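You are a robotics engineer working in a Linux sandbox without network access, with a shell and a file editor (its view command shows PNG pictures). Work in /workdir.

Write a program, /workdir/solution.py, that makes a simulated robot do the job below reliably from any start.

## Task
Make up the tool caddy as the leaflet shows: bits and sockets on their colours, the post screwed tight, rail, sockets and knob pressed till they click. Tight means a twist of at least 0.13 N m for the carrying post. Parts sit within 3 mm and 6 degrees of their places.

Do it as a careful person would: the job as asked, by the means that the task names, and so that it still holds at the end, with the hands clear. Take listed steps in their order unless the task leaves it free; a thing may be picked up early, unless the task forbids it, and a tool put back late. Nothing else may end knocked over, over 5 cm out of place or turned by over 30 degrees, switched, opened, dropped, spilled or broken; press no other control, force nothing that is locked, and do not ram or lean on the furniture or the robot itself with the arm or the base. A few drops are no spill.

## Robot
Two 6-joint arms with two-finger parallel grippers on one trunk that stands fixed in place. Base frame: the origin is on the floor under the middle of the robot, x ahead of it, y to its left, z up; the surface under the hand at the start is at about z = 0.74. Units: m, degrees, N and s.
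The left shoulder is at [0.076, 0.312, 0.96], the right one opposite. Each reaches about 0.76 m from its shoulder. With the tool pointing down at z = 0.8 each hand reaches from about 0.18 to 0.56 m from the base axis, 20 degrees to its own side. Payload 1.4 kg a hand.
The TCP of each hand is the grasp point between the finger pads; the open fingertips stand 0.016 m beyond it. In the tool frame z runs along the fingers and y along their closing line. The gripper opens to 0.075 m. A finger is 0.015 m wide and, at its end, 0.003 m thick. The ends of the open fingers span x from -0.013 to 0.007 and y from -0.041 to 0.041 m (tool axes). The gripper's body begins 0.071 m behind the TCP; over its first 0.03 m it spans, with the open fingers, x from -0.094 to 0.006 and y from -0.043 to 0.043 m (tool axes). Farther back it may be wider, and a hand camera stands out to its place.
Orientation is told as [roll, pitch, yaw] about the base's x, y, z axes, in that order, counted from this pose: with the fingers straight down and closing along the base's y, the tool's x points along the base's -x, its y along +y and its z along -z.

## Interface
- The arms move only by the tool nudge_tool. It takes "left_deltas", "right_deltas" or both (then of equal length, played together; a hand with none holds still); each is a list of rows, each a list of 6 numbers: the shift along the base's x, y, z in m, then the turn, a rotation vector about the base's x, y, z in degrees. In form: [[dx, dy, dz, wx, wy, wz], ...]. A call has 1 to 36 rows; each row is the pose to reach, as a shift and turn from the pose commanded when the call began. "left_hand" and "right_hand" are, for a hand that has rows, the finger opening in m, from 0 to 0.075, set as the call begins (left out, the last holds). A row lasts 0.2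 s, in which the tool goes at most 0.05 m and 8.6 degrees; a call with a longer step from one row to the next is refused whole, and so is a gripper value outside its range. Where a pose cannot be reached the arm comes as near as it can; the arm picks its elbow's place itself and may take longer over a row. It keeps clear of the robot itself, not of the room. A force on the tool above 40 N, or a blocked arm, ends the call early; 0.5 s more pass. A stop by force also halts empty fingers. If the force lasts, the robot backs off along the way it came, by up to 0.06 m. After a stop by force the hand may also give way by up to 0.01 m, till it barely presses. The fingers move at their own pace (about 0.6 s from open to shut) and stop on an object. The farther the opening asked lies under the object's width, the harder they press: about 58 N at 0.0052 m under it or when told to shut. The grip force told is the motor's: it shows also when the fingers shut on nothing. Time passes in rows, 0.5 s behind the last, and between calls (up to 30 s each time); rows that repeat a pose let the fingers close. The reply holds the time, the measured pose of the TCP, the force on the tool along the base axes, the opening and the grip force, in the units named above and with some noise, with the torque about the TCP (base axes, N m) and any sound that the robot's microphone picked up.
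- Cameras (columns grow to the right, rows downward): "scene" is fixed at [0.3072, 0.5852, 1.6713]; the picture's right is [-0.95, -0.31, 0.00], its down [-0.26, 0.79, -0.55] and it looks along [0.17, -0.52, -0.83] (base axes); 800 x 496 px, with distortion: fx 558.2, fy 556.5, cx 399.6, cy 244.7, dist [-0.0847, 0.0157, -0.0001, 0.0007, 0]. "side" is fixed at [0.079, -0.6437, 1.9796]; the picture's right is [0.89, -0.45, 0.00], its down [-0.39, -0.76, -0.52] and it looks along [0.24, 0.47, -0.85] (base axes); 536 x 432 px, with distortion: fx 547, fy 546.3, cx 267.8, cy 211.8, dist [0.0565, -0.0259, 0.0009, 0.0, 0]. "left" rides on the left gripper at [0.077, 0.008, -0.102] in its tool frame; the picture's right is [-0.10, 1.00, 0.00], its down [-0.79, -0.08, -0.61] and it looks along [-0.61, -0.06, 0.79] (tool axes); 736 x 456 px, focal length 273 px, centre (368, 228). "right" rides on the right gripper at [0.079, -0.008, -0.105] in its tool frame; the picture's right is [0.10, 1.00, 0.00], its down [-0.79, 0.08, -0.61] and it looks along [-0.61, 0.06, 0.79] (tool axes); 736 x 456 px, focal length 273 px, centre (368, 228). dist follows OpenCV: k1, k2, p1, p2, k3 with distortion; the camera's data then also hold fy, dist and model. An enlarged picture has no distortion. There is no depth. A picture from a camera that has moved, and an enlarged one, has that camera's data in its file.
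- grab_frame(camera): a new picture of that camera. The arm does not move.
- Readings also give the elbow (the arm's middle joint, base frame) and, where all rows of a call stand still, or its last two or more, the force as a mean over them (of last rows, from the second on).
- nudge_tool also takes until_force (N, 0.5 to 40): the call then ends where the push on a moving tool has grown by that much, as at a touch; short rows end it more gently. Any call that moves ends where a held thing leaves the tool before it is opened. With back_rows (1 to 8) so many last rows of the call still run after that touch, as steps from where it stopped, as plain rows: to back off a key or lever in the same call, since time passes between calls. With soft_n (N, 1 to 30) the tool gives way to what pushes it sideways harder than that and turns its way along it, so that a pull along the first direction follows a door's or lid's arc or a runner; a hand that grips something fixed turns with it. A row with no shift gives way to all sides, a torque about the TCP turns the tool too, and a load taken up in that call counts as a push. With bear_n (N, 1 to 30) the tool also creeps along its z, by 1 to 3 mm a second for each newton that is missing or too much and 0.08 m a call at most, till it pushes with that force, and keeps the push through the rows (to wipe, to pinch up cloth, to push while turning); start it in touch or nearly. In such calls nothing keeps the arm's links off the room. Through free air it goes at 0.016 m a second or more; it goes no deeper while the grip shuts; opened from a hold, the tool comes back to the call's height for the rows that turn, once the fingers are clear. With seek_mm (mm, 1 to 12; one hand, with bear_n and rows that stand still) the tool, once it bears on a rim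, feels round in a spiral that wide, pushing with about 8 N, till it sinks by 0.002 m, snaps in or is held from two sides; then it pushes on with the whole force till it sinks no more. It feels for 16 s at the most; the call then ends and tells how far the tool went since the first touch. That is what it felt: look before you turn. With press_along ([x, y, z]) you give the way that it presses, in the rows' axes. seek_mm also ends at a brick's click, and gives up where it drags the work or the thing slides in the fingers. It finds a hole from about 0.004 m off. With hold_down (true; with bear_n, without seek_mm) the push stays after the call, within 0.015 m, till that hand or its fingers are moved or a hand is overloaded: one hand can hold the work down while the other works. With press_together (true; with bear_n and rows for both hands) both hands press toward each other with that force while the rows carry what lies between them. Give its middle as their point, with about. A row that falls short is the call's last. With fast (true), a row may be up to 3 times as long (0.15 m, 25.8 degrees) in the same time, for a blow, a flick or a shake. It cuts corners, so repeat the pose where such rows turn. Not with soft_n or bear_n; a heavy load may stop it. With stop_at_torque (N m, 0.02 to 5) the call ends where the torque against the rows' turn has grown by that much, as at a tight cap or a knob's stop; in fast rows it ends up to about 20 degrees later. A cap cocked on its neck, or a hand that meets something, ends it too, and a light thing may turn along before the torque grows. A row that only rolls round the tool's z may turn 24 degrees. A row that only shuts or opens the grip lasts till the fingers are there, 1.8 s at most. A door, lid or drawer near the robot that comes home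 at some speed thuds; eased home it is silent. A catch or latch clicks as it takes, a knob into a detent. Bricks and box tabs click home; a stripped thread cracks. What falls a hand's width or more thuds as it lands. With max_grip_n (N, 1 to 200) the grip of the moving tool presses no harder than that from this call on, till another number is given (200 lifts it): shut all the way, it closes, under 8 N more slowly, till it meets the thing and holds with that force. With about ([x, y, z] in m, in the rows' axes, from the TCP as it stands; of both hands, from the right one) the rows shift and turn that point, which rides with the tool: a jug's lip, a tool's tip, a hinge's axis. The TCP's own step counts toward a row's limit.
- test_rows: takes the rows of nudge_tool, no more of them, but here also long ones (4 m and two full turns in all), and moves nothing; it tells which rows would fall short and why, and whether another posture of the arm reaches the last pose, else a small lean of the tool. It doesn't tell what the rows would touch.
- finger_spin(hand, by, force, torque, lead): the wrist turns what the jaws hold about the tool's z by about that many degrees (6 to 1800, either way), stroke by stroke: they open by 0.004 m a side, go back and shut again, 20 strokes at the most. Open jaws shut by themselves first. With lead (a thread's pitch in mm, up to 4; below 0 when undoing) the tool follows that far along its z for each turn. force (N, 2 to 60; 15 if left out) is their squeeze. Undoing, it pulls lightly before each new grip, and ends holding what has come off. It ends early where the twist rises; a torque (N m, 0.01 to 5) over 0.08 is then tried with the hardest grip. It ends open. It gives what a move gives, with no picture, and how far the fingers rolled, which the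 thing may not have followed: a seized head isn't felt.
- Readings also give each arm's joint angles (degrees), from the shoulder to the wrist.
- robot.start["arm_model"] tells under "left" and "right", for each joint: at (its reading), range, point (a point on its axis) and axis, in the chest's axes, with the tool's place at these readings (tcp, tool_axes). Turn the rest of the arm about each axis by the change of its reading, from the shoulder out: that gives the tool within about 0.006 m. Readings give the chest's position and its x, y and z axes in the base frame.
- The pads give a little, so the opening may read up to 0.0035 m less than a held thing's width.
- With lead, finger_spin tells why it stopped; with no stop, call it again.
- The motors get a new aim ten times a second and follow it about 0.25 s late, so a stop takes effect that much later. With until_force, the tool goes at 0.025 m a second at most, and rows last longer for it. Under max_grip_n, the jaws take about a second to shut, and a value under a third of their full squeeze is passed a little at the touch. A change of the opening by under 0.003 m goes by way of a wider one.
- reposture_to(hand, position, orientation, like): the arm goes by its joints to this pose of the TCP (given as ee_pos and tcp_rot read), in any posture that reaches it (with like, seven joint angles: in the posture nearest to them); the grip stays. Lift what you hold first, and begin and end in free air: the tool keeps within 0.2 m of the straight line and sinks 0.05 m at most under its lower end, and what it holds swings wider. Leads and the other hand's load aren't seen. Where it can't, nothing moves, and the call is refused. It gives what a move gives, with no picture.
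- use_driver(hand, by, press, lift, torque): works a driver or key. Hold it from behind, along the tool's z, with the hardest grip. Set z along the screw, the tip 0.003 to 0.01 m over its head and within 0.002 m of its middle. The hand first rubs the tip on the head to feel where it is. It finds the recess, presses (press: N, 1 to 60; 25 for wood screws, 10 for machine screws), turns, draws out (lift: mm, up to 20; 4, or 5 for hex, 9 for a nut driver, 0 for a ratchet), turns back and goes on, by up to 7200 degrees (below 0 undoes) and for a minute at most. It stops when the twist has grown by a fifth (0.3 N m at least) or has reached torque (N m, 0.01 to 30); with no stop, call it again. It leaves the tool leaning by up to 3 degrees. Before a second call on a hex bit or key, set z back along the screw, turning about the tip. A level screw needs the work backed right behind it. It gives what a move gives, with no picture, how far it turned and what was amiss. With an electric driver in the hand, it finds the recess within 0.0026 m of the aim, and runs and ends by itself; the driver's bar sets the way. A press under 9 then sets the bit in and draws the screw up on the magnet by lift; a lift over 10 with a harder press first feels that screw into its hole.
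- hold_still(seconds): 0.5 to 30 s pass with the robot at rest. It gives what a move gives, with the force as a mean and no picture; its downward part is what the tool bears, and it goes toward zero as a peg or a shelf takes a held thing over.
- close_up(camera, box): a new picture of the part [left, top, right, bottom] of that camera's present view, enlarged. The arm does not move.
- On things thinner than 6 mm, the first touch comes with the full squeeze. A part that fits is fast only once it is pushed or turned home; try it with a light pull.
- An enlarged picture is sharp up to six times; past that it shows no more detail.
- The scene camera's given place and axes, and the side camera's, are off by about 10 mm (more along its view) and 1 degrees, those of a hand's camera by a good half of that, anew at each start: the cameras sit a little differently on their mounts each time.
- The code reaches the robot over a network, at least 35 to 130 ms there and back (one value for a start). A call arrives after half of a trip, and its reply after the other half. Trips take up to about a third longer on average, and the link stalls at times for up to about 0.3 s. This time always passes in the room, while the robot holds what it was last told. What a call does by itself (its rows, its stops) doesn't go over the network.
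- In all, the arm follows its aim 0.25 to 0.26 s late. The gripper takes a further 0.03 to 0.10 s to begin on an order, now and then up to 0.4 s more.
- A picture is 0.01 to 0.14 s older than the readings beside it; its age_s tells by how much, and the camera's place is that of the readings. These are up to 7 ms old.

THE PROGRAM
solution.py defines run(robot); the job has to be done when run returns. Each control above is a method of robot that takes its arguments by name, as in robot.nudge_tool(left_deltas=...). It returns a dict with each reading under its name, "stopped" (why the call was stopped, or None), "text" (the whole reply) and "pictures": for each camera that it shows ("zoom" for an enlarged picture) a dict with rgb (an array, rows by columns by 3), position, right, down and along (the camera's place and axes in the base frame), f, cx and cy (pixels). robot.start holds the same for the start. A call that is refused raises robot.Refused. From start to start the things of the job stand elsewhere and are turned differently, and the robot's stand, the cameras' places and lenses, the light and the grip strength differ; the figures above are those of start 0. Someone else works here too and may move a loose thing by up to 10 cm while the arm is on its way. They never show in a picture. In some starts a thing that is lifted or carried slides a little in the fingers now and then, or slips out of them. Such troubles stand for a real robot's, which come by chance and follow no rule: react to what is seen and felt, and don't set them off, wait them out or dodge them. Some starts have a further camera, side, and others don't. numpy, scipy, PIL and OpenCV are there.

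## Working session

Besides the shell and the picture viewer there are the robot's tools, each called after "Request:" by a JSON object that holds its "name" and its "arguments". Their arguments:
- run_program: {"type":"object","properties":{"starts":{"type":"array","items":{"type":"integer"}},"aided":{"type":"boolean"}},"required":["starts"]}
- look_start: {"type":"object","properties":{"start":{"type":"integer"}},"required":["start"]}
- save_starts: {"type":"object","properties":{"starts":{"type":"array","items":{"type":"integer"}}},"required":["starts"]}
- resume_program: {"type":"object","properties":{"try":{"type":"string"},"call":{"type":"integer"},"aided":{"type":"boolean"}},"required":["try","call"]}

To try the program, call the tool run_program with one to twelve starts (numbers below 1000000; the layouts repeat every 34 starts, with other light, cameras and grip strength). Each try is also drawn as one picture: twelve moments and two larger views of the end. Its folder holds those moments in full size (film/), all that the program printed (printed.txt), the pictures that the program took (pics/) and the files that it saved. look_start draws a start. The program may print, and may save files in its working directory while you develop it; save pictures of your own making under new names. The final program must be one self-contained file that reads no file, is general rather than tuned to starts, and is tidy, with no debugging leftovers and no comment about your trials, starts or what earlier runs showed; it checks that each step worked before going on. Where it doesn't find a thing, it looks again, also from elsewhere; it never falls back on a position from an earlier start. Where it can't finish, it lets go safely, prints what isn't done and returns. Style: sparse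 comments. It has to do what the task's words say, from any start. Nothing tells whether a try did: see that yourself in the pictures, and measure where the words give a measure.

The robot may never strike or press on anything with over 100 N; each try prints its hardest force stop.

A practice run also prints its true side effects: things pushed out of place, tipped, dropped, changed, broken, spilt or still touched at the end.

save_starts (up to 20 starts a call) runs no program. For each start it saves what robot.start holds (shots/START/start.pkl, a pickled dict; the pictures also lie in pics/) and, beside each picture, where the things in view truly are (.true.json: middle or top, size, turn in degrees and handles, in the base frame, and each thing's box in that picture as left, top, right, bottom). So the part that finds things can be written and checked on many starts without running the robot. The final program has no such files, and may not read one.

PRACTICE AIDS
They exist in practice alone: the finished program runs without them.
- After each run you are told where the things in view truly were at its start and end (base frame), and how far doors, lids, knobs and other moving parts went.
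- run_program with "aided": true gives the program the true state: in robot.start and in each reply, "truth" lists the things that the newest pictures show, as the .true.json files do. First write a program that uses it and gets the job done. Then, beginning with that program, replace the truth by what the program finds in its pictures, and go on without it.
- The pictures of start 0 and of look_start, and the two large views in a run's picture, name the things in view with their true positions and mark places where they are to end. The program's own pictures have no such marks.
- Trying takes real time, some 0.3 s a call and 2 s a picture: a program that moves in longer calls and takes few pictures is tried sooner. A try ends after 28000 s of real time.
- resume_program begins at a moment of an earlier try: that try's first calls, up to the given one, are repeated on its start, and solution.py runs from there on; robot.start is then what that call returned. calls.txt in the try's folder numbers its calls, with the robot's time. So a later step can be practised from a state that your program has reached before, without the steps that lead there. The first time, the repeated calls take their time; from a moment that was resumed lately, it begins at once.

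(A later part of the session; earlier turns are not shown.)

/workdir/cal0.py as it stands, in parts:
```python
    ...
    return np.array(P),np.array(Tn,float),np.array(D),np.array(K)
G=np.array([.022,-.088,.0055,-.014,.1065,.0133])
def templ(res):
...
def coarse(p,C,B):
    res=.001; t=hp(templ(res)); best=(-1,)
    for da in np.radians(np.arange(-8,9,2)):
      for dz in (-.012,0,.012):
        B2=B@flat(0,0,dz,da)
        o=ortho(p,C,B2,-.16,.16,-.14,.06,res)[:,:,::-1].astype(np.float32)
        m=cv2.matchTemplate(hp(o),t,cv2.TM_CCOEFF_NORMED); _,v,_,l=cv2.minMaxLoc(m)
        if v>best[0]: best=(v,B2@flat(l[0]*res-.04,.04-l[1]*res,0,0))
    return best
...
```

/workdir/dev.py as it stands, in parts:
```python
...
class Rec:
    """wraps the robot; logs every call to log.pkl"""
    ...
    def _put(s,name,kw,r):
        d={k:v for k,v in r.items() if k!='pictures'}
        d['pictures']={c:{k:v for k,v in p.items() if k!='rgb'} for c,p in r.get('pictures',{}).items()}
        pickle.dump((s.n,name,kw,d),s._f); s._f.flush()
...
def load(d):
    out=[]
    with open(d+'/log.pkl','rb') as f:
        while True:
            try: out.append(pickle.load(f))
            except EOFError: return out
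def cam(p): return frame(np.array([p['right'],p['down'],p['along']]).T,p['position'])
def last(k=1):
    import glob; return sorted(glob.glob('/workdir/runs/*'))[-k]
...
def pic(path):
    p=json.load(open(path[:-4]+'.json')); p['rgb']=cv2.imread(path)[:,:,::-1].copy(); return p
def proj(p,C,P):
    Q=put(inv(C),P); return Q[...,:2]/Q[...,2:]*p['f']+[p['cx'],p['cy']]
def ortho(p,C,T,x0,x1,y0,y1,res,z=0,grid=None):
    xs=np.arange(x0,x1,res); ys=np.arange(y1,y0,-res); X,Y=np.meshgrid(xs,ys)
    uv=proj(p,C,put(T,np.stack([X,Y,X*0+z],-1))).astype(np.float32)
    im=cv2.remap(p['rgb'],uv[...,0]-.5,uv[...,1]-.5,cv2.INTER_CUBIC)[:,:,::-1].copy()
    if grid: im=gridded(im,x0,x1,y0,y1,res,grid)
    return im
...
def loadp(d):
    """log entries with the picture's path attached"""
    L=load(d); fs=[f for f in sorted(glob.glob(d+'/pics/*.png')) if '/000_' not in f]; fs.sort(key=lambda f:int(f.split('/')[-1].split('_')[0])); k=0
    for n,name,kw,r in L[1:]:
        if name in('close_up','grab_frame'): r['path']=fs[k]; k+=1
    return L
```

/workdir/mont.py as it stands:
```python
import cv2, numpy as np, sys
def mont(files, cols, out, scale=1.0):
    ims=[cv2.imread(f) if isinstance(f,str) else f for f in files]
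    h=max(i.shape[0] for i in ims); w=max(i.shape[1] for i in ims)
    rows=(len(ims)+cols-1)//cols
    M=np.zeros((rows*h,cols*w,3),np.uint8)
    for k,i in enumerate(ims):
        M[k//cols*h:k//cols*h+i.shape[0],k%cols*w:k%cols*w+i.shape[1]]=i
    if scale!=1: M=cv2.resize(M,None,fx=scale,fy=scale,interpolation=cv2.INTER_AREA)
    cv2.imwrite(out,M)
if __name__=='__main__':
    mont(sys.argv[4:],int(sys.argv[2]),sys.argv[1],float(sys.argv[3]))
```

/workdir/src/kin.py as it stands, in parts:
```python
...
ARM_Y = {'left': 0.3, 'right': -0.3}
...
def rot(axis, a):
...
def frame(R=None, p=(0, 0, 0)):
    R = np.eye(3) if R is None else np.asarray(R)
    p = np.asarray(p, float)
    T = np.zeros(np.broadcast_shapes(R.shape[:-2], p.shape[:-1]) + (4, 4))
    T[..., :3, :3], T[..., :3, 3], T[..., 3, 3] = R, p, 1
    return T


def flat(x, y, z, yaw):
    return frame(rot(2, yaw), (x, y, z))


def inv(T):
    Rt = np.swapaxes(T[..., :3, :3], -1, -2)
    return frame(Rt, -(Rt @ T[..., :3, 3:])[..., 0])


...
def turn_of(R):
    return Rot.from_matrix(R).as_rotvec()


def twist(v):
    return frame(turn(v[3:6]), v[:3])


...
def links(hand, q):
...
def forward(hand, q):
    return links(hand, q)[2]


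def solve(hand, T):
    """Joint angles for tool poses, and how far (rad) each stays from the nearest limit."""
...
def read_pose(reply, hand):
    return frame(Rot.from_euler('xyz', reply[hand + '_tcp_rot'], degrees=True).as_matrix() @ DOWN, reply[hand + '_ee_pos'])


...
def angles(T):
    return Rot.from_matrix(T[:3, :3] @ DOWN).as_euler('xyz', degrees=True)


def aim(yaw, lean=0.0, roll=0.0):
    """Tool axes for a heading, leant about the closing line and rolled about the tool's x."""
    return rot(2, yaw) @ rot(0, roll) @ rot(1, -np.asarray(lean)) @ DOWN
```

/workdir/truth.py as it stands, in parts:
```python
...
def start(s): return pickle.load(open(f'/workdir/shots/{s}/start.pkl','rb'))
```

View /workdir/v/m1.png

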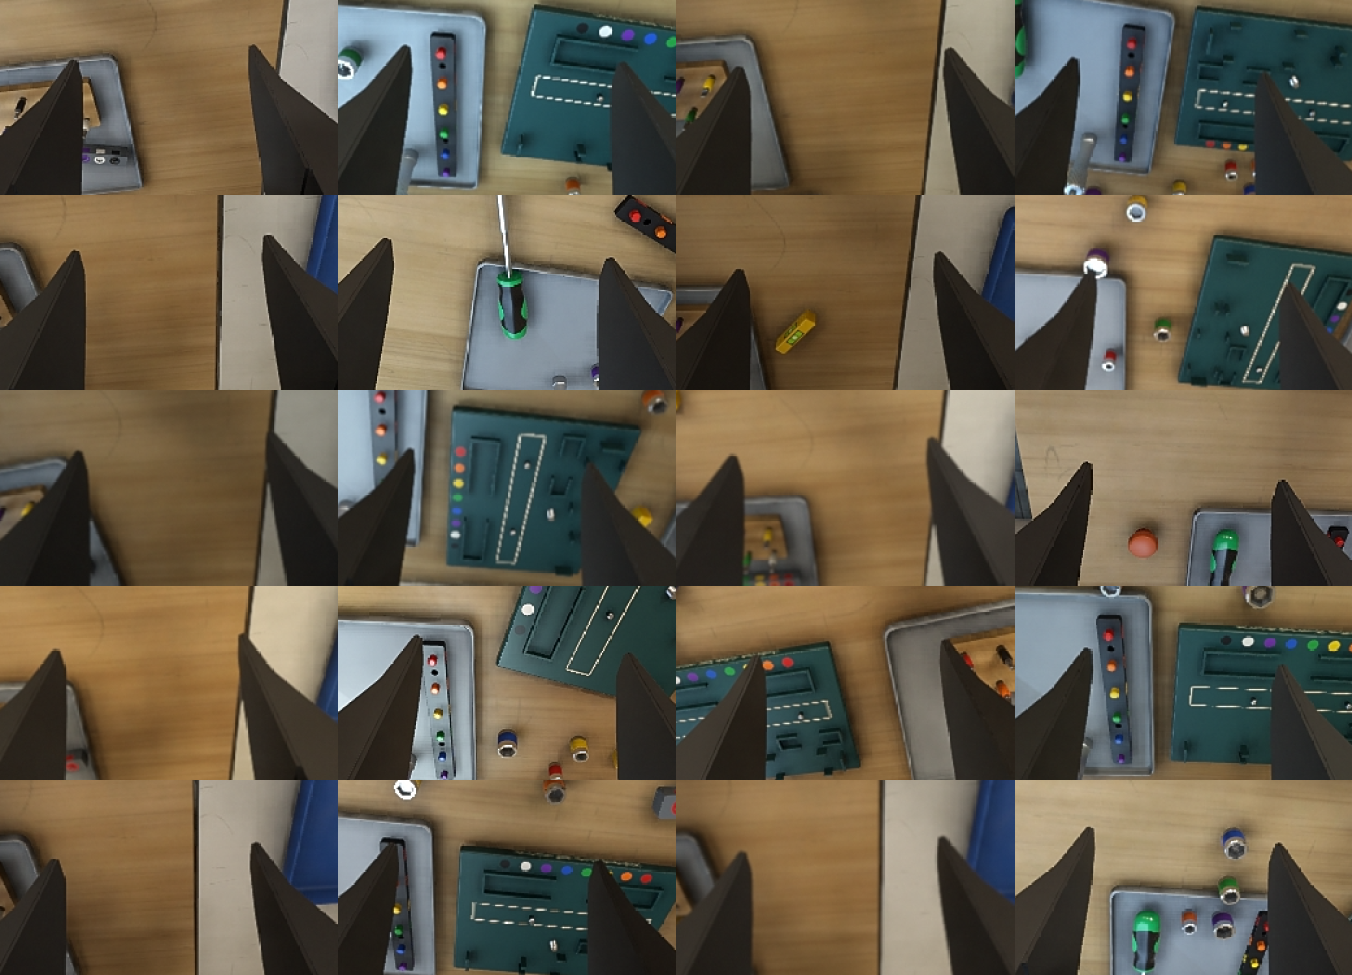

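```bash
cd /workdir; sed -i 's/G=np.array(\[.022,-.088,.0055,-.014,.1065,.0133\])/G=np.array([.022,-.087,.0055,-.014,.106,.013])/; s/for dz in (-.012,0,.012)/for dz in (-.024,-.012,0,.012,.024)/' cal0.py; python3 cal0.py | cut -c1-20 | tr '\n' ';'; python3 cal1.py
```

```text
4 r 0.65 251 0.19 [ ;7 r 0.77 252 0.19 [ ;10 r 0.76 239 0.22 [;13 r 0.52 216 0.17 [;16 r 0.79 252 0.21 [;19 r 0.56 248 0.22 [;22 r 0.69 234 0.20 [;25 r 0.77 252 0.19 [;28 r 0.84 252 0.19 [;31 r 0.50 246 0.20 [;34 r 0.65 223 0.19 [;37 r 0.71 250 0.21 [;40 r 0.68 168 0.21 [;43 r 0.79 252 0.20 [;46 r 0.73 251 0.20 [;49 r 0.80 252 0.19 [;52 r 0.78 252 0.21 [;55 r 0.59 133 0.19 [;58 r 0.76 155 0.20 [;61 r 0.78 252 0.20 [;64 r 0.38 216 0.23 [;67 r 0.73 250 0.17 [;72 l 0.39 249 0.16 [;75 l 0.40 238 0.15 [;78 l 0.29 172 0.33 [;81 l 0.39 239 0.15 [;84 l 0.56 252 0.16 [;87 l 0.23 191 0.19 [;90 l 0.35 235 0.16 [;93 l 0.47 197 0.18 [;96 l 0.53 246 0.16 [;99 l 0.27 241 0.19 [;102 l 0.37 252 0.17 ;105 l 0.32 250 0.19 ;108 l 0.20 39 0.49 [;111 l 0.52 233 0.16 ;114 l 0.53 188 0.17 ;117 l 0.61 214 0.17 ;120 l 0.28 244 0.18 ;123 l 0.36 245 0.16 ;126 l 0.47 240 0.15 ;129 l 0.64 252 0.16 ;132 l 0.71 249 0.14 ;135 l 0.25 74 0.32 [;right [[ 0.0985 -0.787  -0.6091  0.079 ]
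 [ 0.9951  0.0789  0.0589 -0.0078]
 [ 0.0017 -0.6119  0.7909 -0.1053]
 [ 0.      0.      0.      1.    ]]
off dq [ 0.45 -0.07  0.3  -1.13 -1.1  -1.78] cam [-2.8  4.8  8.4] [-0.19 -0.27 -0.15] dz 8.6 g [0. 0. 0. 0. 0. 0.] [0. 0. 0. 0. 0. 0.]
   rms [1.02 0.84 1.3 ] [0.22 0.18 0.16]
off+grav dq [ 0.5  -1.02  1.07 -1.04 -1.15 -1.81] cam [-2.8  4.  10.1] [-0.14 -0.24 -0.13] dz 8.9 g [-0.    0.07 -0.14  0.56  0.15  0.  ] [0. 0. 0. 0. 0. 0.]
   rms [0.9  0.95 0.68] [0.18 0.15 0.15]
off+grav+gain dq [ 0.56 -1.01  0.28 -0.82 -1.18 -1.84] cam [-3.1  4.1  9.8] [-0.12 -0.24 -0.12] dz 9.7 g [ 0.    0.07 -0.03  0.48 14.45 -0.  ] [-0.0005  0.0042  0.0057  0.0025  0.1     0.001 ]
   rms [0.94 0.79 0.65] [0.19 0.13 0.17]
off+grav+base dq [-0.09  0.09  0.23 -1.3  -1.01 -1.52] cam [-3.9  2.3 12.6] [-0.1  -0.12 -0.01] dz 0.1 g [ 0.    0.04 -0.02  0.81  1.45  0.  ] [ 0.0053  0.0018 -0.0058 -0.001  -0.0114  0.0015]
   rms [0.93 0.79 0.36] [0.07 0.08 0.14]
left [[-0.0969 -0.7863 -0.6101  0.0774]
 [ 0.9953 -0.0761 -0.06    0.0075]
 [ 0.0008 -0.6131  0.79   -0.101 ]
 [ 0.      0.      0.      1.    ]]
off dq [-1.47 -1.36  2.4  -3.7   2.85  1.15] cam [  1.7   8.9 -23. ] [-0.2  -0.34 -0.3 ] dz 4.5 g [0. 0. 0. 0. 0. 0.] [0. 0. 0. 0. 0. 0.]
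   rms [3.15 1.5  2.48] [0.52 0.39 0.24]
off+grav dq [-1.5  -2.95  2.86 -3.11  2.87  1.19] cam [  1.8   8.5 -21.6] [-0.11 -0.38 -0.34] dz 6.8 g [ 0.    0.14 -0.14  0.3   1.    0.  ] [0. 0. 0. 0. 0. 0.]
   rms [3.13 0.91 1.19] [0.53 0.33 0.24]
off+grav+gain dq [-1.29 -3.18  3.76 -3.33  2.83  1.15] cam [  1.5   7.2 -20. ] [-0.13 -0.35 -0.31] dz 4.1 g [ 0.    0.17 -0.27  0.75 -2.15 -0.  ] [ 0.0069 -0.0022  0.0008  0.0036 -0.0211  0.0023]
   rms [2.96 1.   1.12] [0.55 0.32 0.23]
off+grav+base dq [-0.75 -0.21  0.78 -3.28  2.73  0.76] cam [  2.7   6.3 -17.2] [-0.08 -0.47 -0.42] dz 0.0 g [0.   0.06 0.02 0.65 1.86 0.  ] [ 0.0043 -0.0028 -0.0017 -0.0024 -0.0152 -0.0029]
   rms [2.82 0.92 0.79] [0.52 0.27 0.22]
```

```bash
cd /workdir; cat > cal3.py <<'EOF'
from cal0 import *
import sys
out=pickle.load(open('cal6.pkl','rb')); B=flat(.485,.031,.752,np.radians(-95))
def grav(h,q):
    (s,e,k,w),Rs,T=links(h,q); R1=Rs[0]; n=R1[:,1]
    ms=[(1.4,(s+e)/2),(1.0,(e+k)/2),(.45,k),(.4,w),(.7,w+T[:3,2]*.06)]
    tq=lambda p,ax,i:sum(np.cross(c-p,[0,0,-9.81*m])@ax for m,c in ms[i:])
    return np.array([0,tq(s,n,0),tq(e,n,1),tq(k,n,2),tq(w,Rs[3][:,0],4),0])
for h in ['right','left']:
    A=[o for o in out if o['h']==h]
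    for i,o in enumerate(A): o['dq']=o['q']-A[i-1]['q'] if i else np.zeros(6)
    O=[o for o in A if o['ok'].sum()>120 and o['rms']<.3]
    for o in O: o['qq']=solve(h,o['T'])[0]; o['X']=inv(o['T'])@o['C']; o['g']=grav(h,o['qq'])
    X0=frame(Rot.from_matrix([o['X'][:3,:3] for o in O]).mean().as_matrix(),np.mean([o['X'][:3,3] for o in O],0))
    for o in O: o['qq']=solve(h,o['C']@inv(X0))[0]
    for mode in ['grav+base','grav+base+lash','grav+base+lash+sg']:
        def pred(x,o):
            q=o['qq']+x[:6]+x[13:19]*o['g']
            if 'lash' in mode: q=q+x[25:31]*np.tanh(o['dq']/.02)
            if 'sg' in mode: q=q+x[31:37]*np.tanh(o['g']/.03)*[0,0,0,1,1,0]
            return inv(B)@twist(x[19:25])@forward(h,q)@X0@twist(x[6:12])
        def res(x):
            r=[]
            for o in O:
                E=pred(x,o)@inv(o['Cb']); r+=[*(E[:3,3]*1e3),*(np.degrees(turn_of(E[:3,:3]))*3)]
            return np.r_[r,x[:6],x[6:9]*30,x[9:12]*20,x[12]*30,x[13:]*3]
        r=least_squares(res,np.zeros(37),loss='soft_l1'); x=r.x; e=r.fun[:6*len(O)].reshape(-1,6)
        print(mode,'dq',np.degrees(x[:6]).round(2),'cam',(x[6:9]*1e3).round(1),np.degrees(x[9:12]).round(2),'g',np.degrees(x[13:19]).round(2),x[19:25].round(4),'lash',np.degrees(x[25:]).round(2)); print('   rms',e[:,:3].std(0).round(2),(e[:,3:].std(0)/3).round(2))
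        if mode=='grav+base':
          for o in O:
            Tt=inv(twist(x[19:25]))@B@o['Cb']@inv(X0@twist(x[6:12])); d=solve(h,Tt)[0]-(o['qq']+x[:6]+x[13:19]*o['g'])
            print(np.degrees(o['q']).round(),np.degrees(o['dq']).round(),o['g'][3:5].round(2),np.degrees(d).round(2))
EOF
python3 cal3.py
```

```text
grav+base dq [-0.09  0.09  0.23 -1.3  -1.01 -1.52] cam [-3.9  2.3 12.6] [-0.1  -0.12 -0.01] g [-0.    0.04 -0.02  0.81  1.45  0.  ] [ 0.0053  0.0018 -0.0059 -0.001  -0.0114  0.0015] lash [0. 0. 0. 0. 0. 0. 0. 0. 0. 0. 0. 0.]
   rms [0.93 0.79 0.36] [0.07 0.08 0.14]
[ 48.  33.  88.  30. -13. -52.] [0. 0. 0. 0. 0. 0.] [0.57 0.08] [ 0.03 -0.01  0.06 -0.2   0.12  0.05]
[ 49.  20.  87.  56.  10. -28.] [  1. -12.  -1.  26.  23.  24.] [ 0.32 -0.07] [-0.11 -0.09  0.16 -0.11 -0.02  0.04]
[ 39.   5. 111.  55.   8.  25.] [-10. -15.  24.  -2.  -1.  53.] [ 0.19 -0.06] [ 0.18 -0.04  0.02  0.1  -0.11 -0.04]
[ 63.  38.  83.  56. -24. -58.] [ 24.  32. -29.   2. -33. -83.] [0.07 0.17] [ 0.01 -0.13  0.21 -0.11  0.03  0.1 ]
[ 41.  11. 104.  54. -17. -57.] [-22. -26.  22.  -3.   7.   1.] [0.22 0.12] [-0.04  0.06 -0.09  0.16 -0.01 -0.13]
[ 57.  26.  96.  61. -24. -97.] [ 16.  15.  -9.   7.  -7. -40.] [-0.06  0.17] [ 0.04  0.03  0.05 -0.08  0.   -0.05]
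[ 40.  36.  67.  69.   4. -98.] [-17.  10. -28.   8.  28.  -0.] [ 0.15 -0.03] [ 0.02 -0.11  0.34 -0.31 -0.12 -0.14]
[ 37.  42.  70.  55. -14.  13.] [ -3.   5.   3. -14. -18. 111.] [0.27 0.1 ] [ 0.1   0.06 -0.19  0.29 -0.05 -0.07]
[16. 18. 78. 77.  0. 31.] [-21. -24.   8.  22.  14.  18.] [0.15 0.  ] [-0.25  0.07 -0.27  0.34 -0.02  0.07]
[ 59.  68.  34.  72. -12. -44.] [ 44.  50. -45.  -5. -12. -75.] [0.12 0.09] [ 0.16 -0.31  0.6  -0.31  0.06  0.08]
[ 60.  24. 101.  44. -22. -31.] [  1. -44.  67. -29. -10.  13.] [0.24 0.15] [-0.1   0.03  0.03  0.03 -0.09 -0.1 ]
[ 41.  32.  72.  84.  -6. -78.] [-19.   9. -29.  41.  17. -47.] [-0.17  0.04] [-0.02  0.04 -0.03 -0.04 -0.02 -0.12]
[ 41.   7.  98.  62. -11.  36.] [ -1. -25.  27. -22.  -5. 114.] [0.26 0.08] [ 0.03  0.13 -0.33  0.29  0.05  0.1 ]
[ 55.  10.  93.  51.  -9. -31.] [ 14.   2.  -5. -11.   2. -67.] [0.54 0.06] [-0.03  0.09 -0.1  -0.02 -0.08 -0.07]
[  4.  25.  92.  70.  28. 105.] [-51.  15.  -1.  20.  37. 136.] [-0.13 -0.2 ] [ 0.06 -0.09  0.06 -0.07  0.02  0.02]
[ 32.  -2. 109.  74.  -6.  84.] [ 28. -26.  18.   4. -35. -21.] [-0.05  0.05] [-0.01 -0.01 -0.11  0.08 -0.07 -0.01]
[ 10. -25. 121.  63.   4. -30.] [ -22.  -24.   12.  -12.   11. -115.] [ 0.43 -0.03] [ 0.26 -0.04  0.03 -0.01 -0.05 -0.13]
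[ 8. 23. 78. 71. 16. 90.] [ -2.  48. -43.   8.  11. 120.] [ 0.17 -0.11] [ 0.04  0.01 -0.01  0.06 -0.05  0.07]
[16. 12. 89. 67.  8. 87.] [  9. -11.  10.  -4.  -8.  -3.] [ 0.27 -0.05] [-0.13  0.25 -0.03 -0.13  0.24  0.09]
[ 30.  27. 102.  27.   1.  20.] [ 14.  15.  13. -40.  -7. -67.] [ 0.51 -0.01] [-0.09  0.03 -0.18  0.13 -0.03 -0.01]
[ 65.  58.  49.  68. -17. -76.] [ 35.  31. -53.  42. -18. -96.] [0.11 0.12] [ 0.23 -0.34  0.67 -0.43  0.08  0.09]
[ 42.  39.  53.  82.  -3. -63.] [-23. -18.   4.  13.  14.  13.] [0.14 0.02] [-0.1  -0.29  0.44 -0.24  0.01 -0.03]
grav+base+lash dq [-0.11  0.2   0.06 -1.28 -1.   -1.55] cam [-4.   2.2 12.3] [-0.01 -0.11 -0.  ] g [ 0.    0.04  0.03  0.56  0.83 -0.  ] [ 0.0082  0.0037 -0.0056  0.001  -0.0145  0.0024] lash [-0.01 -0.    0.   -0.02 -0.12 -0.01  0.    0.    0.    0.    0.    0.  ]
   rms [0.78 0.69 0.41] [0.07 0.07 0.14]
grav+base+lash+sg dq [-0.12  0.28  0.32 -1.32 -1.   -1.54] cam [-4.   2.3 12.2] [ 0.  -0.1  0. ] g [-0.    0.03 -0.02  0.43  0.1  -0.  ] [ 0.0081  0.0035 -0.0057  0.0008 -0.0145  0.0024] lash [-0.01  0.01 -0.01 -0.02 -0.13 -0.01 -0.    0.   -0.    0.06  0.06  0.  ]
   rms [0.77 0.66 0.4 ] [0.07 0.07 0.14]
grav+base dq [-0.72 -0.15  0.52 -3.12  2.73  0.72] cam [  2.9   7.3 -18.3] [-0.08 -0.48 -0.44] g [0.   0.05 0.04 0.51 1.81 0.  ] [ 0.0054 -0.0035 -0.0039 -0.0031 -0.0162 -0.0032] lash [0. 0. 0. 0. 0. 0. 0. 0. 0. 0. 0. 0.]
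   rms [0.6  0.61 0.33] [0.07 0.08 0.11]
[ -3.  -6. 125.  61.  -7.  30.] [0. 0. 0. 0. 0. 0.] [0.02 0.05] [ 0.01 -0.2   0.26 -0.08 -0.03  0.05]
[-40.  18. 107.  50.   8.  90.] [-37.  24. -18. -11.  16.  60.] [ 0.12 -0.06] [-0.15  0.04 -0.07  0.11  0.01  0.12]
[-46.  11.  99.  62.  12.  15.] [-38.  -8. -10.  19.  48.  62.] [ 0.17 -0.08] [-0.02 -0.04  0.27 -0.23  0.06 -0.03]
[-37.  11.  93.  57.   3.  39.] [ 9.  0. -6. -5. -9. 24.] [ 0.38 -0.02] [-0.09  0.15 -0.24  0.16  0.05  0.04]
[-13.  -7. 126.  42. -12. -45.] [ 24. -18.  32. -15. -15. -84.] [0.4  0.08] [-0.11  0.04 -0.14  0.11  0.1   0.  ]
[-59.  37.  82.  74.  31. 104.] [-47.  44. -43.  32.  44. 150.] [-0.27 -0.21] [ 0.02 -0.29  0.47 -0.5   0.06 -0.08]
[-44.  30.  85.  69.   5.  93.] [ 15.  -8.   3.  -5. -26. -11.] [-0.08 -0.04] [ 0.02 -0.1   0.14 -0.01 -0.01  0.08]
[ -7.  34.  65.  80. -16.  28.] [ 37.   4. -20.  11. -21. -65.] [0.02 0.11] [ 0.1  -0.07 -0.08  0.15  0.09  0.07]
[-24. -16. 145.  23. -19. -28.] [-17. -50.  80. -57.  -3. -56.] [0.55 0.12] [-0.03 -0.02 -0.07  0.04  0.12  0.2 ]
[ -8.  -2. 111.  58.   3. -37.] [ 16.  14. -35.  35.  22.  -9.] [ 0.3  -0.02] [ 0.03 -0.   -0.01  0.01 -0.02 -0.13]
[-61.  25.  92.  80.  30. 101.] [-53.  27. -19.  22.  27. 138.] [-0.32 -0.2 ] [ 0.12 -0.04  0.23 -0.43  0.06 -0.03]
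[-43.  28.  94.  57.   4. -35.] [  3.  36. -47.  36.   1. -18.] [ 0.01 -0.03] [-0.11 -0.07  0.09  0.1   0.01  0.03]
[-16.  35.  86.  60. -26. -84.] [ 27.   6.  -8.   4. -30. -49.] [-0.03  0.18] [ 0.13 -0.04  0.01  0.05 -0.08  0.06]
[-12.  54.  38.  78. -10. -88.] [  4.  20. -48.  17.  16.  -4.] [0.2  0.07] [-0.05  0.15 -0.15  0.1  -0.12 -0.05]
[-48.   5. 122.  29.   9.  17.] [-35. -50.  84. -49.  19. 105.] [ 0.49 -0.06] [ 0.1   0.1   0.05 -0.15 -0.02 -0.12]
[-35.  18. 112.  37.  13.  59.] [ 13.  13. -10.   8.   5.  42.] [ 0.27 -0.09] [-0.05 -0.04  0.04 -0.01  0.01 -0.03]
[-21.   6. 108.  44.  -8. -59.] [  14.  -12.   -4.    7.  -22. -118.] [0.45 0.06] [-0.14  0.17 -0.3   0.17  0.03 -0.04]
[ -9.  33.  70.  55. -11. -70.] [ 12.  27. -37.  11.  -3. -11.] [0.44 0.08] [ 0.03  0.16 -0.26  0.07 -0.02 -0.1 ]
[-32.  12.  92.  72. -11. 113.] [-23. -21.  21.  17.   0. 183.] [0.09 0.08] [ 0.01  0.09 -0.15  0.05 -0.06  0.12]
grav+base+lash dq [-0.73 -0.25  0.5  -3.07  2.74  0.69] cam [  3.    7.4 -18.6] [-0.07 -0.5  -0.45] g [-0.    0.05  0.02  0.43  0.95 -0.  ] [ 0.0026 -0.0021 -0.0045 -0.0016 -0.0135 -0.0023] lash [-0.05 -0.02 -0.02 -0.02 -0.06 -0.05  0.    0.    0.    0.    0.    0.  ]
   rms [0.61 0.5  0.31] [0.07 0.08 0.1 ]
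grav+base+lash+sg dq [-0.74 -0.28  0.59 -3.15  2.74  0.7 ] cam [  2.9   7.3 -18.4] [-0.07 -0.51 -0.46] g [-0.    0.05  0.02  0.18  1.16 -0.  ] [ 0.0021 -0.0015 -0.0041 -0.001  -0.0129 -0.0021] lash [-0.05 -0.03 -0.02 -0.04 -0.06 -0.05  0.   -0.    0.    0.09 -0.03  0.  ]
   rms [0.65 0.43 0.29] [0.08 0.07 0.1 ]
```

```bash
cd /workdir
python3 - <<'EOF'
from dev import *
for f,uvs in [('007',[(256,275),(70,235),(274,112),(515,280),(515,185)]),('006',[(744,115),(202,142)])]:
    p=pic(f'runs/001_start0/pics/{f}_zoom.png'); C=cam(p)
    for u,v in uvs:
        d=C[:3,:3]@[(u-p['cx'])/p['f'],(v-p['cy'])/p['f'],1]; print((C[:3,3]+d*(0.73-C[2,3])/d[2])+[0,.014,0])
EOF
cat > solution.py <<'EOF'
import sys; sys.path.insert(0,'/workdir')
from dev import *
def run(robot):
    R=Rec(robot); rng=np.random.default_rng(0)
    X={h:inv(read_pose(R.start,h))@cam(R.start['pictures'][h]) for h in ARM_Y}
    def go(h,T):
        R.reposture_to(hand=h,position=T[:3,3].tolist(),orientation=angles(T).tolist()); R.hold_still(seconds=0.5)
    def view(h,P,rad,n,zmin=0.87):
        P=np.array(P); N=200000
        T=frame(aim(rng.uniform(-3,3,N),rng.uniform(-0.5,0.8,N),rng.uniform(-.3,.3,N)),P+np.c_[rng.uniform(-.25,.25,(N,2)),rng.uniform(zmin,zmin+.08,N)-P[2]])
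        q,room=solve(h,T); C=T@X[h]; Q=(inv(C)@np.r_[P,1])[:,:3]; uv=Q[:,:2]/Q[:,2:]*273+[368,228]; r=rad/Q[:,2]*273
        ok=(room>.05)&(Q[:,2]>.05)&(Q[:,2]<.27)&(uv[:,1]+r*.7<190)&(uv[:,1]>r*.6+20)&(abs(uv[:,0]-368)<150)&(C[:,2,3]>zmin+.02)&(T[:,0,3]<.66)&(T[:,0,3]>.25)
        i=np.flatnonzero(ok); d=(C[i,:3,3]-P); d/=np.linalg.norm(d,axis=1)[:,None]
        if not len(i): print('none',P); return
        ch=[d[:,2].argmax(),d[:,2].argmin()]
        while len(ch)<n: ch.append((d@d[ch].T).max(1).argmin())
        for k in i[ch]:
            go(h,T[k]); a=r[k]+28; R.close_up(camera=h,box=[int(max(uv[k,0]-a,0)),int(max(uv[k,1]-a*.7,0)),int(min(uv[k,0]+a,736)),int(uv[k,1]+a*.7)])
    R.nudge_tool(left_deltas=[[0]*6],right_deltas=[[0]*6],left_hand=0,right_hand=0)
    for P,rad in [((.518,-.169,.755),.11),((.595,-.245,.79),.05),((.69,-.215,.755),.02),((.61,-.35,.755),.04),((.46,-.29,.755),.06),((.47,-.424,.755),.11),((.345,-.085,.755),.02),((.53,.05,.755),.08)]:
        view('right',P,rad,3)
    go('right',frame(aim(0),(.25,-.45,.95)))
    for P,rad in [((.539,.317,.755),.1),((.455,.314,.775),.07),((.711,.359,.75),.04),((.53,.1,.755),.06),((.42,.06,.755),.08)]:
        view('left',P,rad,3,.85)
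    # gripper seen by the other hand
    go('left',frame(aim(-np.pi/2,.7),(.3,.15,.93)))
    for yaw,op in [(0,.03),(np.pi/2,.03),(np.pi/2,.075)]:
        go('right',frame(aim(yaw),(.33,-.02,.91))); R.nudge_tool(right_deltas=[[0]*6]*2,right_hand=op); R.close_up(camera='left',box=[200,130,536,340])
    R.grab_frame(camera='left')
    go('left',frame(aim(0),(.3,.35,.93)))
    go('right',frame(aim(0),(.33,-.2,.85)))
    for op in (0.075,.04,.02,0):
        R.nudge_tool(left_deltas=[[0]*6]*2,right_deltas=[[0]*6]*2,left_hand=op,right_hand=op)
        for h in ARM_Y: R.close_up(camera=h,box=[258,160,478,296])
    R.grab_frame(camera='right')
    for ax in range(3):
        for d in (.002,.001,.001,-.001,-.001,-.001,-.001,.003,-.003,.01,-.01,-.001):
            v=[0]*6; v[ax]=d; R.nudge_tool(right_deltas=[v])
EOF
```

```text
[ 0.5939 -0.2162  0.73  ]
[ 0.7113 -0.2116  0.73  ]
[ 0.6274 -0.3509  0.73  ]
[ 0.4459 -0.2608  0.73  ]
[ 0.466  -0.3368  0.73  ]
[ 0.3157 -0.1203  0.73  ]
[0.6323 0.0063 0.73  ]
```

Request:
{"name": "run_program", "arguments": {"starts": [0]}}

```text
start 0: the program ran to its end; ended at 171 s after 188 calls; force stops 0; side effects: none; picture: runs/007_start0/film.png
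truly, at the start (base frame, m): caddy base middle [0.485, 0.031, 0.757], turned -95.0 degrees; bit holder middle [0.539, 0.317, 0.754], turned 74.0 degrees; red ringed bit middle [0.433, 0.26, 0.769], turned -90.0 degrees; orange ringed bit middle [0.478, 0.296, 0.769], turned -90.0 degrees; yellow ringed bit middle [0.433, 0.368, 0.769], turned -90.0 degrees; green ringed bit middle [0.478, 0.332, 0.769], turned -90.0 degrees; blue ringed bit middle [0.478, 0.26, 0.769], turned -90.0 degrees; purple ringed bit middle [0.433, 0.332, 0.769], turned -90.0 degrees; white ringed bit middle [0.478, 0.368, 0.769], turned -90.0 degrees; black ringed bit middle [0.433, 0.296, 0.769], turned -90.0 degrees; pocket level middle [0.711, 0.359, 0.751], turned 67.0 degrees; bit driver middle [0.47, -0.424, 0.753], turned -94.0 degrees; socket rail middle [0.518, -0.169, 0.753], turned 0.0 degrees; red ringed socket middle [0.466, -0.335, 0.758], turned 93.0 degrees; orange ringed socket middle [0.632, 0.002, 0.754], turned -130.0 degrees; yellow ringed socket middle [0.582, -0.345, 0.758], turned -117.0 degrees
truly, at the end (base frame, m): caddy base middle [0.485, 0.031, 0.757], turned -95.0 degrees; bit holder middle [0.539, 0.317, 0.754], turned 74.0 degrees; red ringed bit middle [0.433, 0.26, 0.769], turned -90.0 degrees; orange ringed bit middle [0.478, 0.296, 0.769], turned -90.0 degrees; yellow ringed bit middle [0.433, 0.368, 0.769], turned -90.0 degrees; green ringed bit middle [0.478, 0.332, 0.769], turned -90.0 degrees; blue ringed bit middle [0.478, 0.26, 0.769], turned -90.0 degrees; purple ringed bit middle [0.433, 0.332, 0.769], turned -90.0 degrees; white ringed bit middle [0.478, 0.368, 0.769], turned -90.0 degrees; black ringed bit middle [0.433, 0.296, 0.769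], turned -90.0 degrees; pocket level middle [0.711, 0.359, 0.751], turned 67.0 degrees; bit driver middle [0.47, -0.424, 0.753], turned -94.0 degrees; socket rail middle [0.518, -0.169, 0.753], turned 0.0 degrees; red ringed socket middle [0.466, -0.335, 0.758], turned 93.0 degrees; orange ringed socket middle [0.632, 0.002, 0.754], turned -130.0 degrees; yellow ringed socket middle [0.582, -0.345, 0.758], turned -117.0 degrees
```

```bash
cd /workdir; d=$(ls -d runs/*|tail -1); python3 mont.py v/m1.png 6 0.36 $(ls $d/pics/*.png | grep -v /000_); ls $d/pics/*.png | grep -v /000_ | sed 's/.*\///; s/_zoom.png//' | tr '\n' ' '; python3 - <<'EOF'
from dev import *
L=load(last())
for a,b in zip(L[-37:-1],L[-36:]):
    print((np.array(b[2]['right_deltas'][0][:3])*1e3), ((np.array(b[3]['right_ee_pos'])-a[3]['right_ee_pos'])*1e3).round(1), b[3]['right_tcp_rot'],b[3]['right_wrist_force'],round(b[3]['clock']-a[3]['clock'],1))
EOF
```

```text
004 008 011 015 018 022 025 029 032 036 039 043 046 050 053 057 060 064 067 071 074 078 081 085 091 094 098 101 105 108 112 115 119 122 126 129 133 136 140 147 151 156 157_left.png 163 164 167 168 170 171 173 174 175_right.png Traceback (most recent call last):
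  File "<stdin>", line 4, in <module>
KeyError: 'right_ee_pos'
```

View /workdir/v/m1.png

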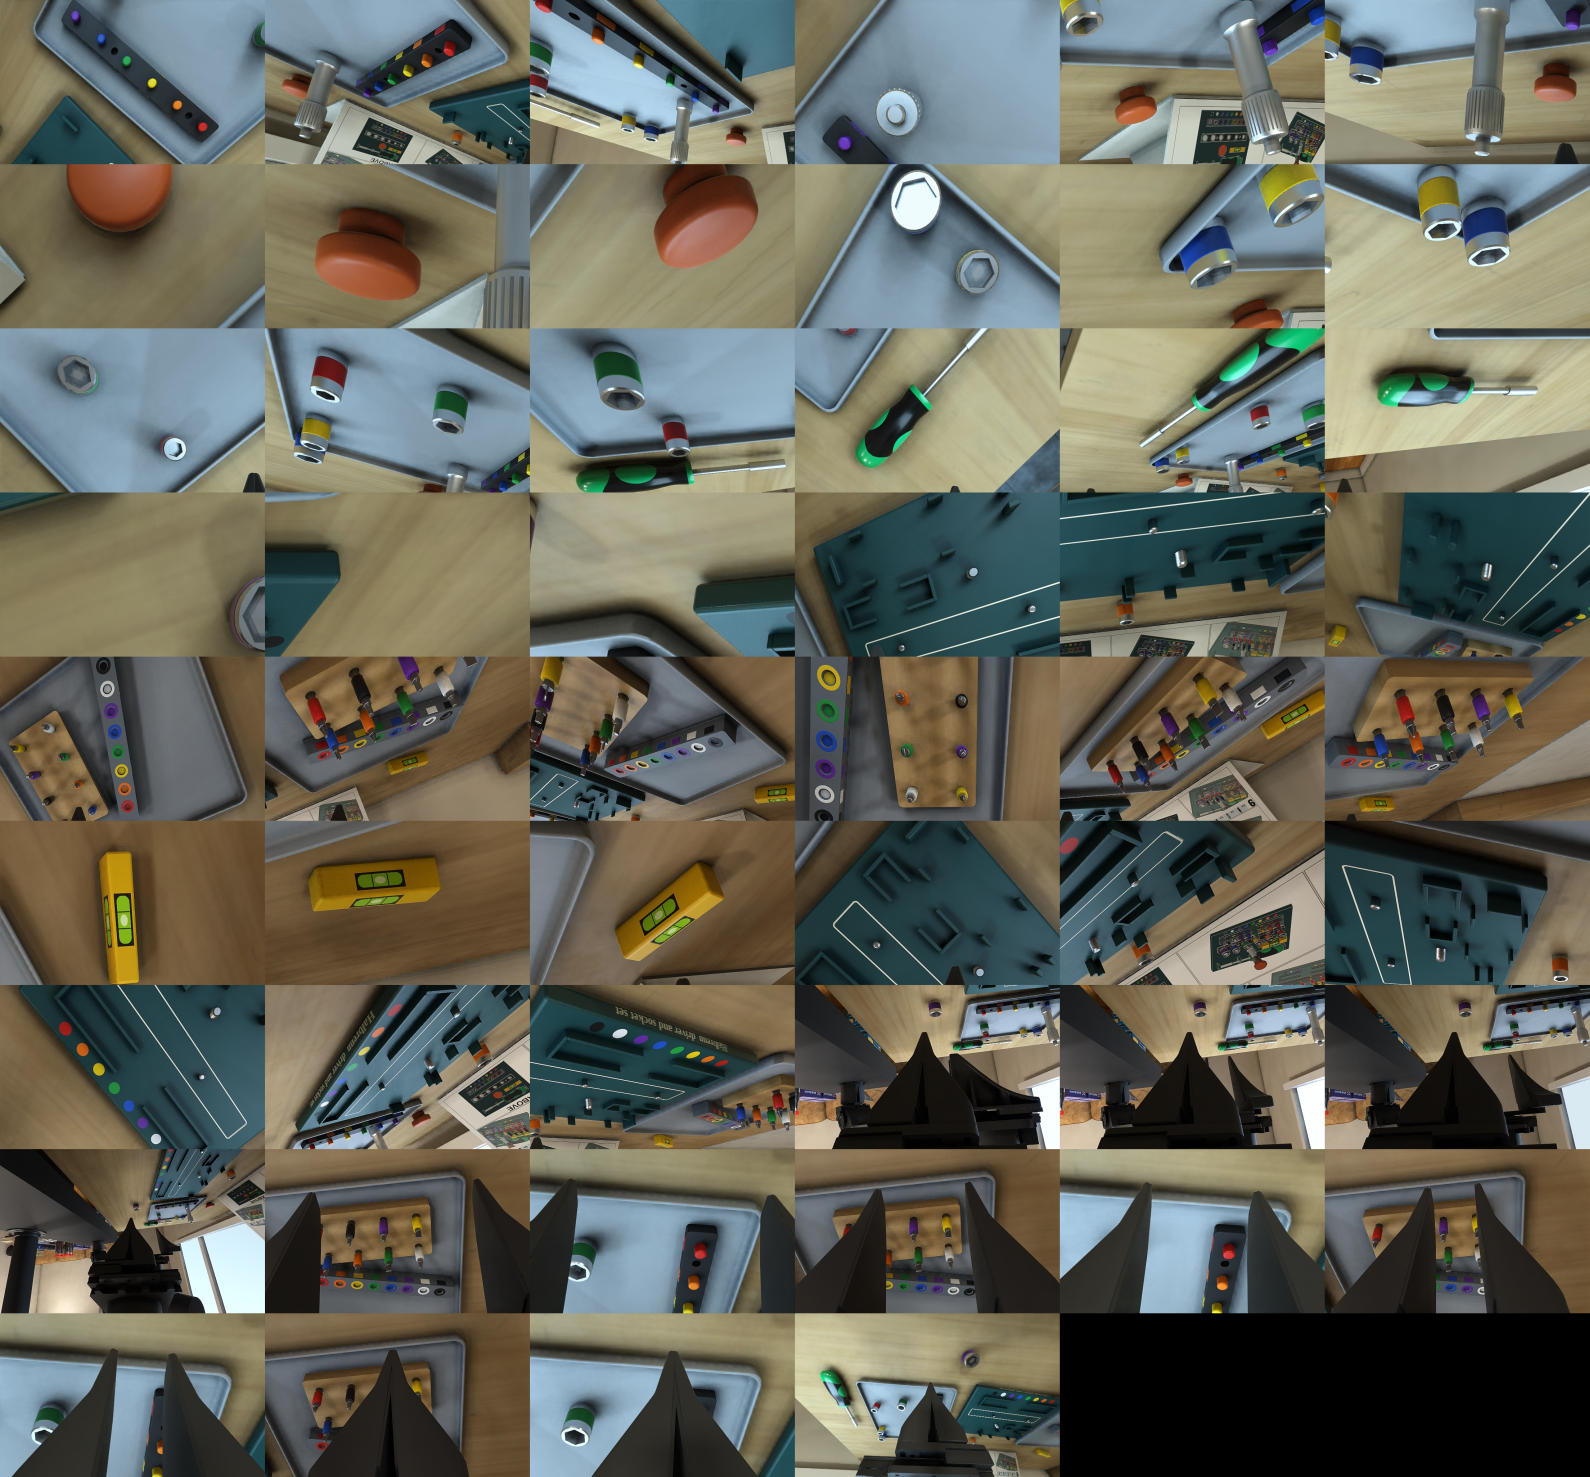

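```bash
cd /workdir; python3 - <<'EOF'
from dev import *
L=load(last())
for a,b in zip(L[-36:-1],L[-35:]):
    print((np.array(b[2]['right_deltas'][0][:3])*1e3), ((np.array(b[3]['right_ee_pos'])-a[3]['right_ee_pos'])*1e3).round(1), b[3]['right_tcp_rot'],b[3]['right_wrist_force'],round(b[3]['clock']-a[3]['clock'],1))
EOF
cat > cal4.py <<'EOF'
from cal0 import *
out=pickle.load(open('cal6.pkl','rb')); B=flat(.485,.031,.752,np.radians(-95))
def grav(h,q):
    (s,e,k,w),Rs,T=links(h,q); R1=Rs[0]; n=R1[:,1]
    ms=[(1.4,(s+e)/2),(1.0,(e+k)/2),(.45,k),(.4,w),(.7,w+T[:3,2]*.06)]
    tq=lambda p,ax,i:sum(np.cross(c-p,[0,0,-9.81*m])@ax for m,c in ms[i:])
    return np.array([0,tq(s,n,0),tq(e,n,1),tq(k,n,2),tq(w,Rs[3][:,0],4),0])
CAL={}
def true_tool(h,C):
    X0,x=CAL[h]; q=solve(h,C@inv(X0))[0]; return twist(x[18:24])@forward(h,q+x[:6]+x[12:18]*grav(h,q))
def true_cam(h,C):
    X0,x=CAL[h]; return true_tool(h,C)@X0@twist(x[6:12])
for h in ['right','left']:
    O=[o for o in out if o['h']==h and o['ok'].sum()>120 and o['rms']<.3]
    Xs=np.array([inv(o['T'])@o['C'] for o in O]); X0=frame(Rot.from_matrix(Xs[:,:3,:3]).mean().as_matrix(),Xs[:,:3,3].mean(0))
    def res(x):
        CAL[h]=(X0,x); r=[]
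        for o in O:
            E=inv(B)@true_cam(h,o['C'])@inv(o['Cb']); r+=[*(E[:3,3]*1e3),*(np.degrees(turn_of(E[:3,:3]))*3)]
        return np.r_[r,x[:6],x[6:9]*30,x[9:12]*40,x[12:]*3]
    x=least_squares(res,np.zeros(24),loss='soft_l1').x; CAL[h]=(X0,x)
P7={}
for n,name,kw,r in loadp('runs/007_start0'):
    if 'path' in r:
        p=pic(r['path']); h=kw['camera']; p['C']=true_cam(h,cam(p)); p['T']=true_tool(h,cam(p)); p['h']=h; p['open']=op[h]; p['other']=oth; P7[int(r['path'].split('/')[-1][:3])]=p
    elif 'left_opening' in r: op={h:r[h+'_opening'] for h in ARM_Y}; oth={h:true_tool(h,read_pose(r,h)@CAL[h][0]) for h in ARM_Y}
pickle.dump(P7,open('P7.pkl','wb'))
EOF
python3 cal4.py; cat >> dev.py <<'EOF'
def plane_view(p,O,ex,ey,x0,x1,y0,y1,res,grid=0.01):
    ex=np.array(ex,float);ey=np.array(ey,float)
    return ortho(p,p['C'],frame(np.array([ex,ey,np.cross(ex,ey)]).T,O),x0,x1,y0,y1,res,0,grid)
def side_view(p,O,x0,x1,y0,y1,res,grid=0.01):
    d=p['C'][:3,3]-O; ex=np.array([-d[1],d[0],0])/np.hypot(d[0],d[1]); return plane_view(p,O,ex,[0,0,1],x0,x1,y0,y1,res,grid)
def tri(obs):
    A=0;b=0
    for p,u,v in obs:
        d=p['C'][:3,:3]@[(u-p['cx'])/p['f'],(v-p['cy'])/p['f'],1]; d/=np.linalg.norm(d); M=np.eye(3)-np.outer(d,d); A=A+M; b=b+M@p['C'][:3,3]
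    X=np.linalg.solve(A,b); return X,[ (proj(p,p['C'],X)-[u,v]).round(1) for p,u,v in obs]
EOF
python3 - <<'EOF'
from dev import *
from mont import mont
P=pickle.load(open('P7.pkl','rb'))
a=plane_view(P[4],(.518,-.169,.756),[1,0,0],[0,1,0],-.115,.115,-.02,.02,.00018)
a2=plane_view(P[8],(.518,-.169,.763),[1,0,0],[0,1,0],-.115,.115,-.02,.02,.00018)
R=rot(2,np.radians(74)); b=plane_view(P[91],(.539,.317,.764),R[:,0],R[:,1],-.115,.115,-.02,.02,.00018)
R=rot(2,np.radians(-94)); c=plane_view(P[57],(.47,-.424,.753),R[:,1],-R[:,0],-.115,.115,-.022,.022,.00018)
R=rot(2,np.radians(67)); d=plane_view(P[112],(.711,.359,.762),R[:,0],R[:,1],-.115,.115,-.02,.02,.00018)
cv2.imwrite('v/a.png',np.vstack([a,a2,b,c,d]))
EOF
```

```text
[1. 0. 0.] [1.5 0.5 1. ] [0.0, -0.3, 0.1] [-1.1, 0.0, 0.2] 0.9
[1. 0. 0.] [1.  0.1 0.1] [0.0, -0.3, 0.1] [-0.6, 0.9, -0.4] 0.7
[-1.  0.  0.] [-0.1  0.4  0. ] [0.0, -0.3, 0.2] [1.5, 0.2, -0.3] 0.8
[-1.  0.  0.] [-0.7  0.  -0.4] [0.0, -0.2, 0.2] [1.0, 0.1, 0.1] 0.8
[-1.  0.  0.] [-1.3 -0.4 -0.7] [-0.1, -0.1, 0.2] [1.1, 0.2, -0.2] 0.8
[-1.  0.  0.] [0.  0.3 0.1] [-0.1, 0.0, 0.3] [0.0, 0.6, -0.1] 0.8
[3. 0. 0.] [ 1.7 -0.6  0.9] [0.0, -0.2, 0.1] [-1.6, -0.6, -0.4] 0.7
[-3.  0.  0.] [-1.6  0.6 -0.9] [-0.1, -0.1, 0.3] [0.6, 0.2, 1.0] 0.8
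[10.  0.  0.] [8.6 0.9 0.6] [0.0, -0.3, 0.2] [-2.4, -0.4, -1.6] 0.8
[-10.   0.   0.] [-9.7 -1.8 -1.2] [-0.2, 0.2, 0.3] [1.0, 0.1, 0.3] 0.8
[-1.  0.  0.] [-0.6  0.6  0.7] [-0.1, 0.2, 0.3] [2.9, -0.5, -0.8] 0.8
[0. 2. 0.] [-0.2  1.3  0. ] [-0.1, 0.1, 0.3] [0.3, -1.1, -1.1] 0.8
[0. 1. 0.] [-0.7  0.7  0. ] [-0.1, 0.1, 0.3] [1.4, 0.0, -0.2] 0.8
[0. 1. 0.] [0.1 1.2 0. ] [-0.1, 0.1, 0.3] [0.4, 0.3, -0.4] 0.7
[ 0. -1.  0.] [ 0.2 -0.5  0. ] [-0.1, 0.1, 0.3] [0.2, 0.0, -0.4] 0.8
[ 0. -1.  0.] [-0.9 -0.8 -0.1] [-0.1, 0.2, 0.2] [0.6, -0.7, -0.1] 0.8
[ 0. -1.  0.] [ 0.  -0.1  0. ] [-0.1, 0.2, 0.1] [0.2, -0.2, -0.4] 0.7
[ 0. -1.  0.] [ 0.1 -0.3  0. ] [-0.1, 0.2, 0.1] [1.0, 1.1, -0.3] 0.8
[0. 3. 0.] [-0.4  1.3  0.2] [-0.1, 0.2, 0.3] [1.3, -0.1, 0.2] 0.8
[ 0. -3.  0.] [ 0.8 -1.5 -0.2] [-0.1, 0.2, 0.2] [0.8, 0.0, -0.1] 0.8
[ 0. 10.  0.] [-0.3  8.   0.9] [-0.1, 0.0, 0.2] [-2.9, -0.8, -0.8] 0.8
[  0. -10.   0.] [ 0.7 -7.8 -0.9] [-0.1, 0.2, 0.1] [1.7, 0.5, -0.5] 0.7
[ 0. -1.  0.] [ 0.1 -1.1 -0.5] [-0.2, 0.2, 0.1] [0.7, 0.9, -0.5] 0.8
[0. 0. 2.] [0.  0.3 1.3] [-0.1, 0.1, 0.1] [0.1, 1.0, -0.3] 0.8
[0. 0. 1.] [-0.8 -0.3  0.5] [-0.1, 0.2, 0.1] [0.6, 0.5, -0.3] 0.8
[0. 0. 1.] [ 0.  -0.1  1.1] [-0.1, 0.1, 0.1] [-0.8, 1.5, -0.2] 0.7
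[ 0.  0. -1.] [ 0.4 -1.1  0.2] [-0.1, 0.2, 0.1] [-0.5, -0.3, 0.3] 0.8
[ 0.  0. -1.] [ 0.2  0.1 -0.3] [-0.1, 0.1, 0.1] [0.5, 0.3, -0.9] 0.8
[ 0.  0. -1.] [-0.2 -0.1 -0.2] [-0.1, 0.0, 0.1] [-1.0, 0.6, -0.8] 0.9
[ 0.  0. -1.] [ 0.3  0.3 -0.4] [-0.1, -0.1, 0.2] [0.0, -0.1, -0.1] 0.8
[0. 0. 3.] [-0.8 -0.5  0.2] [-0.1, 0.2, 0.2] [0.1, 0.3, -0.5] 0.7
[ 0.  0. -3.] [ 0.8  0.7 -0.4] [-0.1, -0.1, 0.2] [0.0, 0.4, 0.2] 0.8
[ 0.  0. 10.] [-1.8 -0.6  7. ] [-0.2, 0.2, 0.2] [0.7, 1.0, -0.2] 0.8
[  0.   0. -10.] [ 3.   1.  -5.2] [0.1, -0.5, 0.2] [-0.1, 0.2, 0.9] 0.8
[ 0.  0. -1.] [-0.7 -1.  -1.6] [0.0, -0.3, 0.2] [0.0, -0.1, 0.5] 0.8
```

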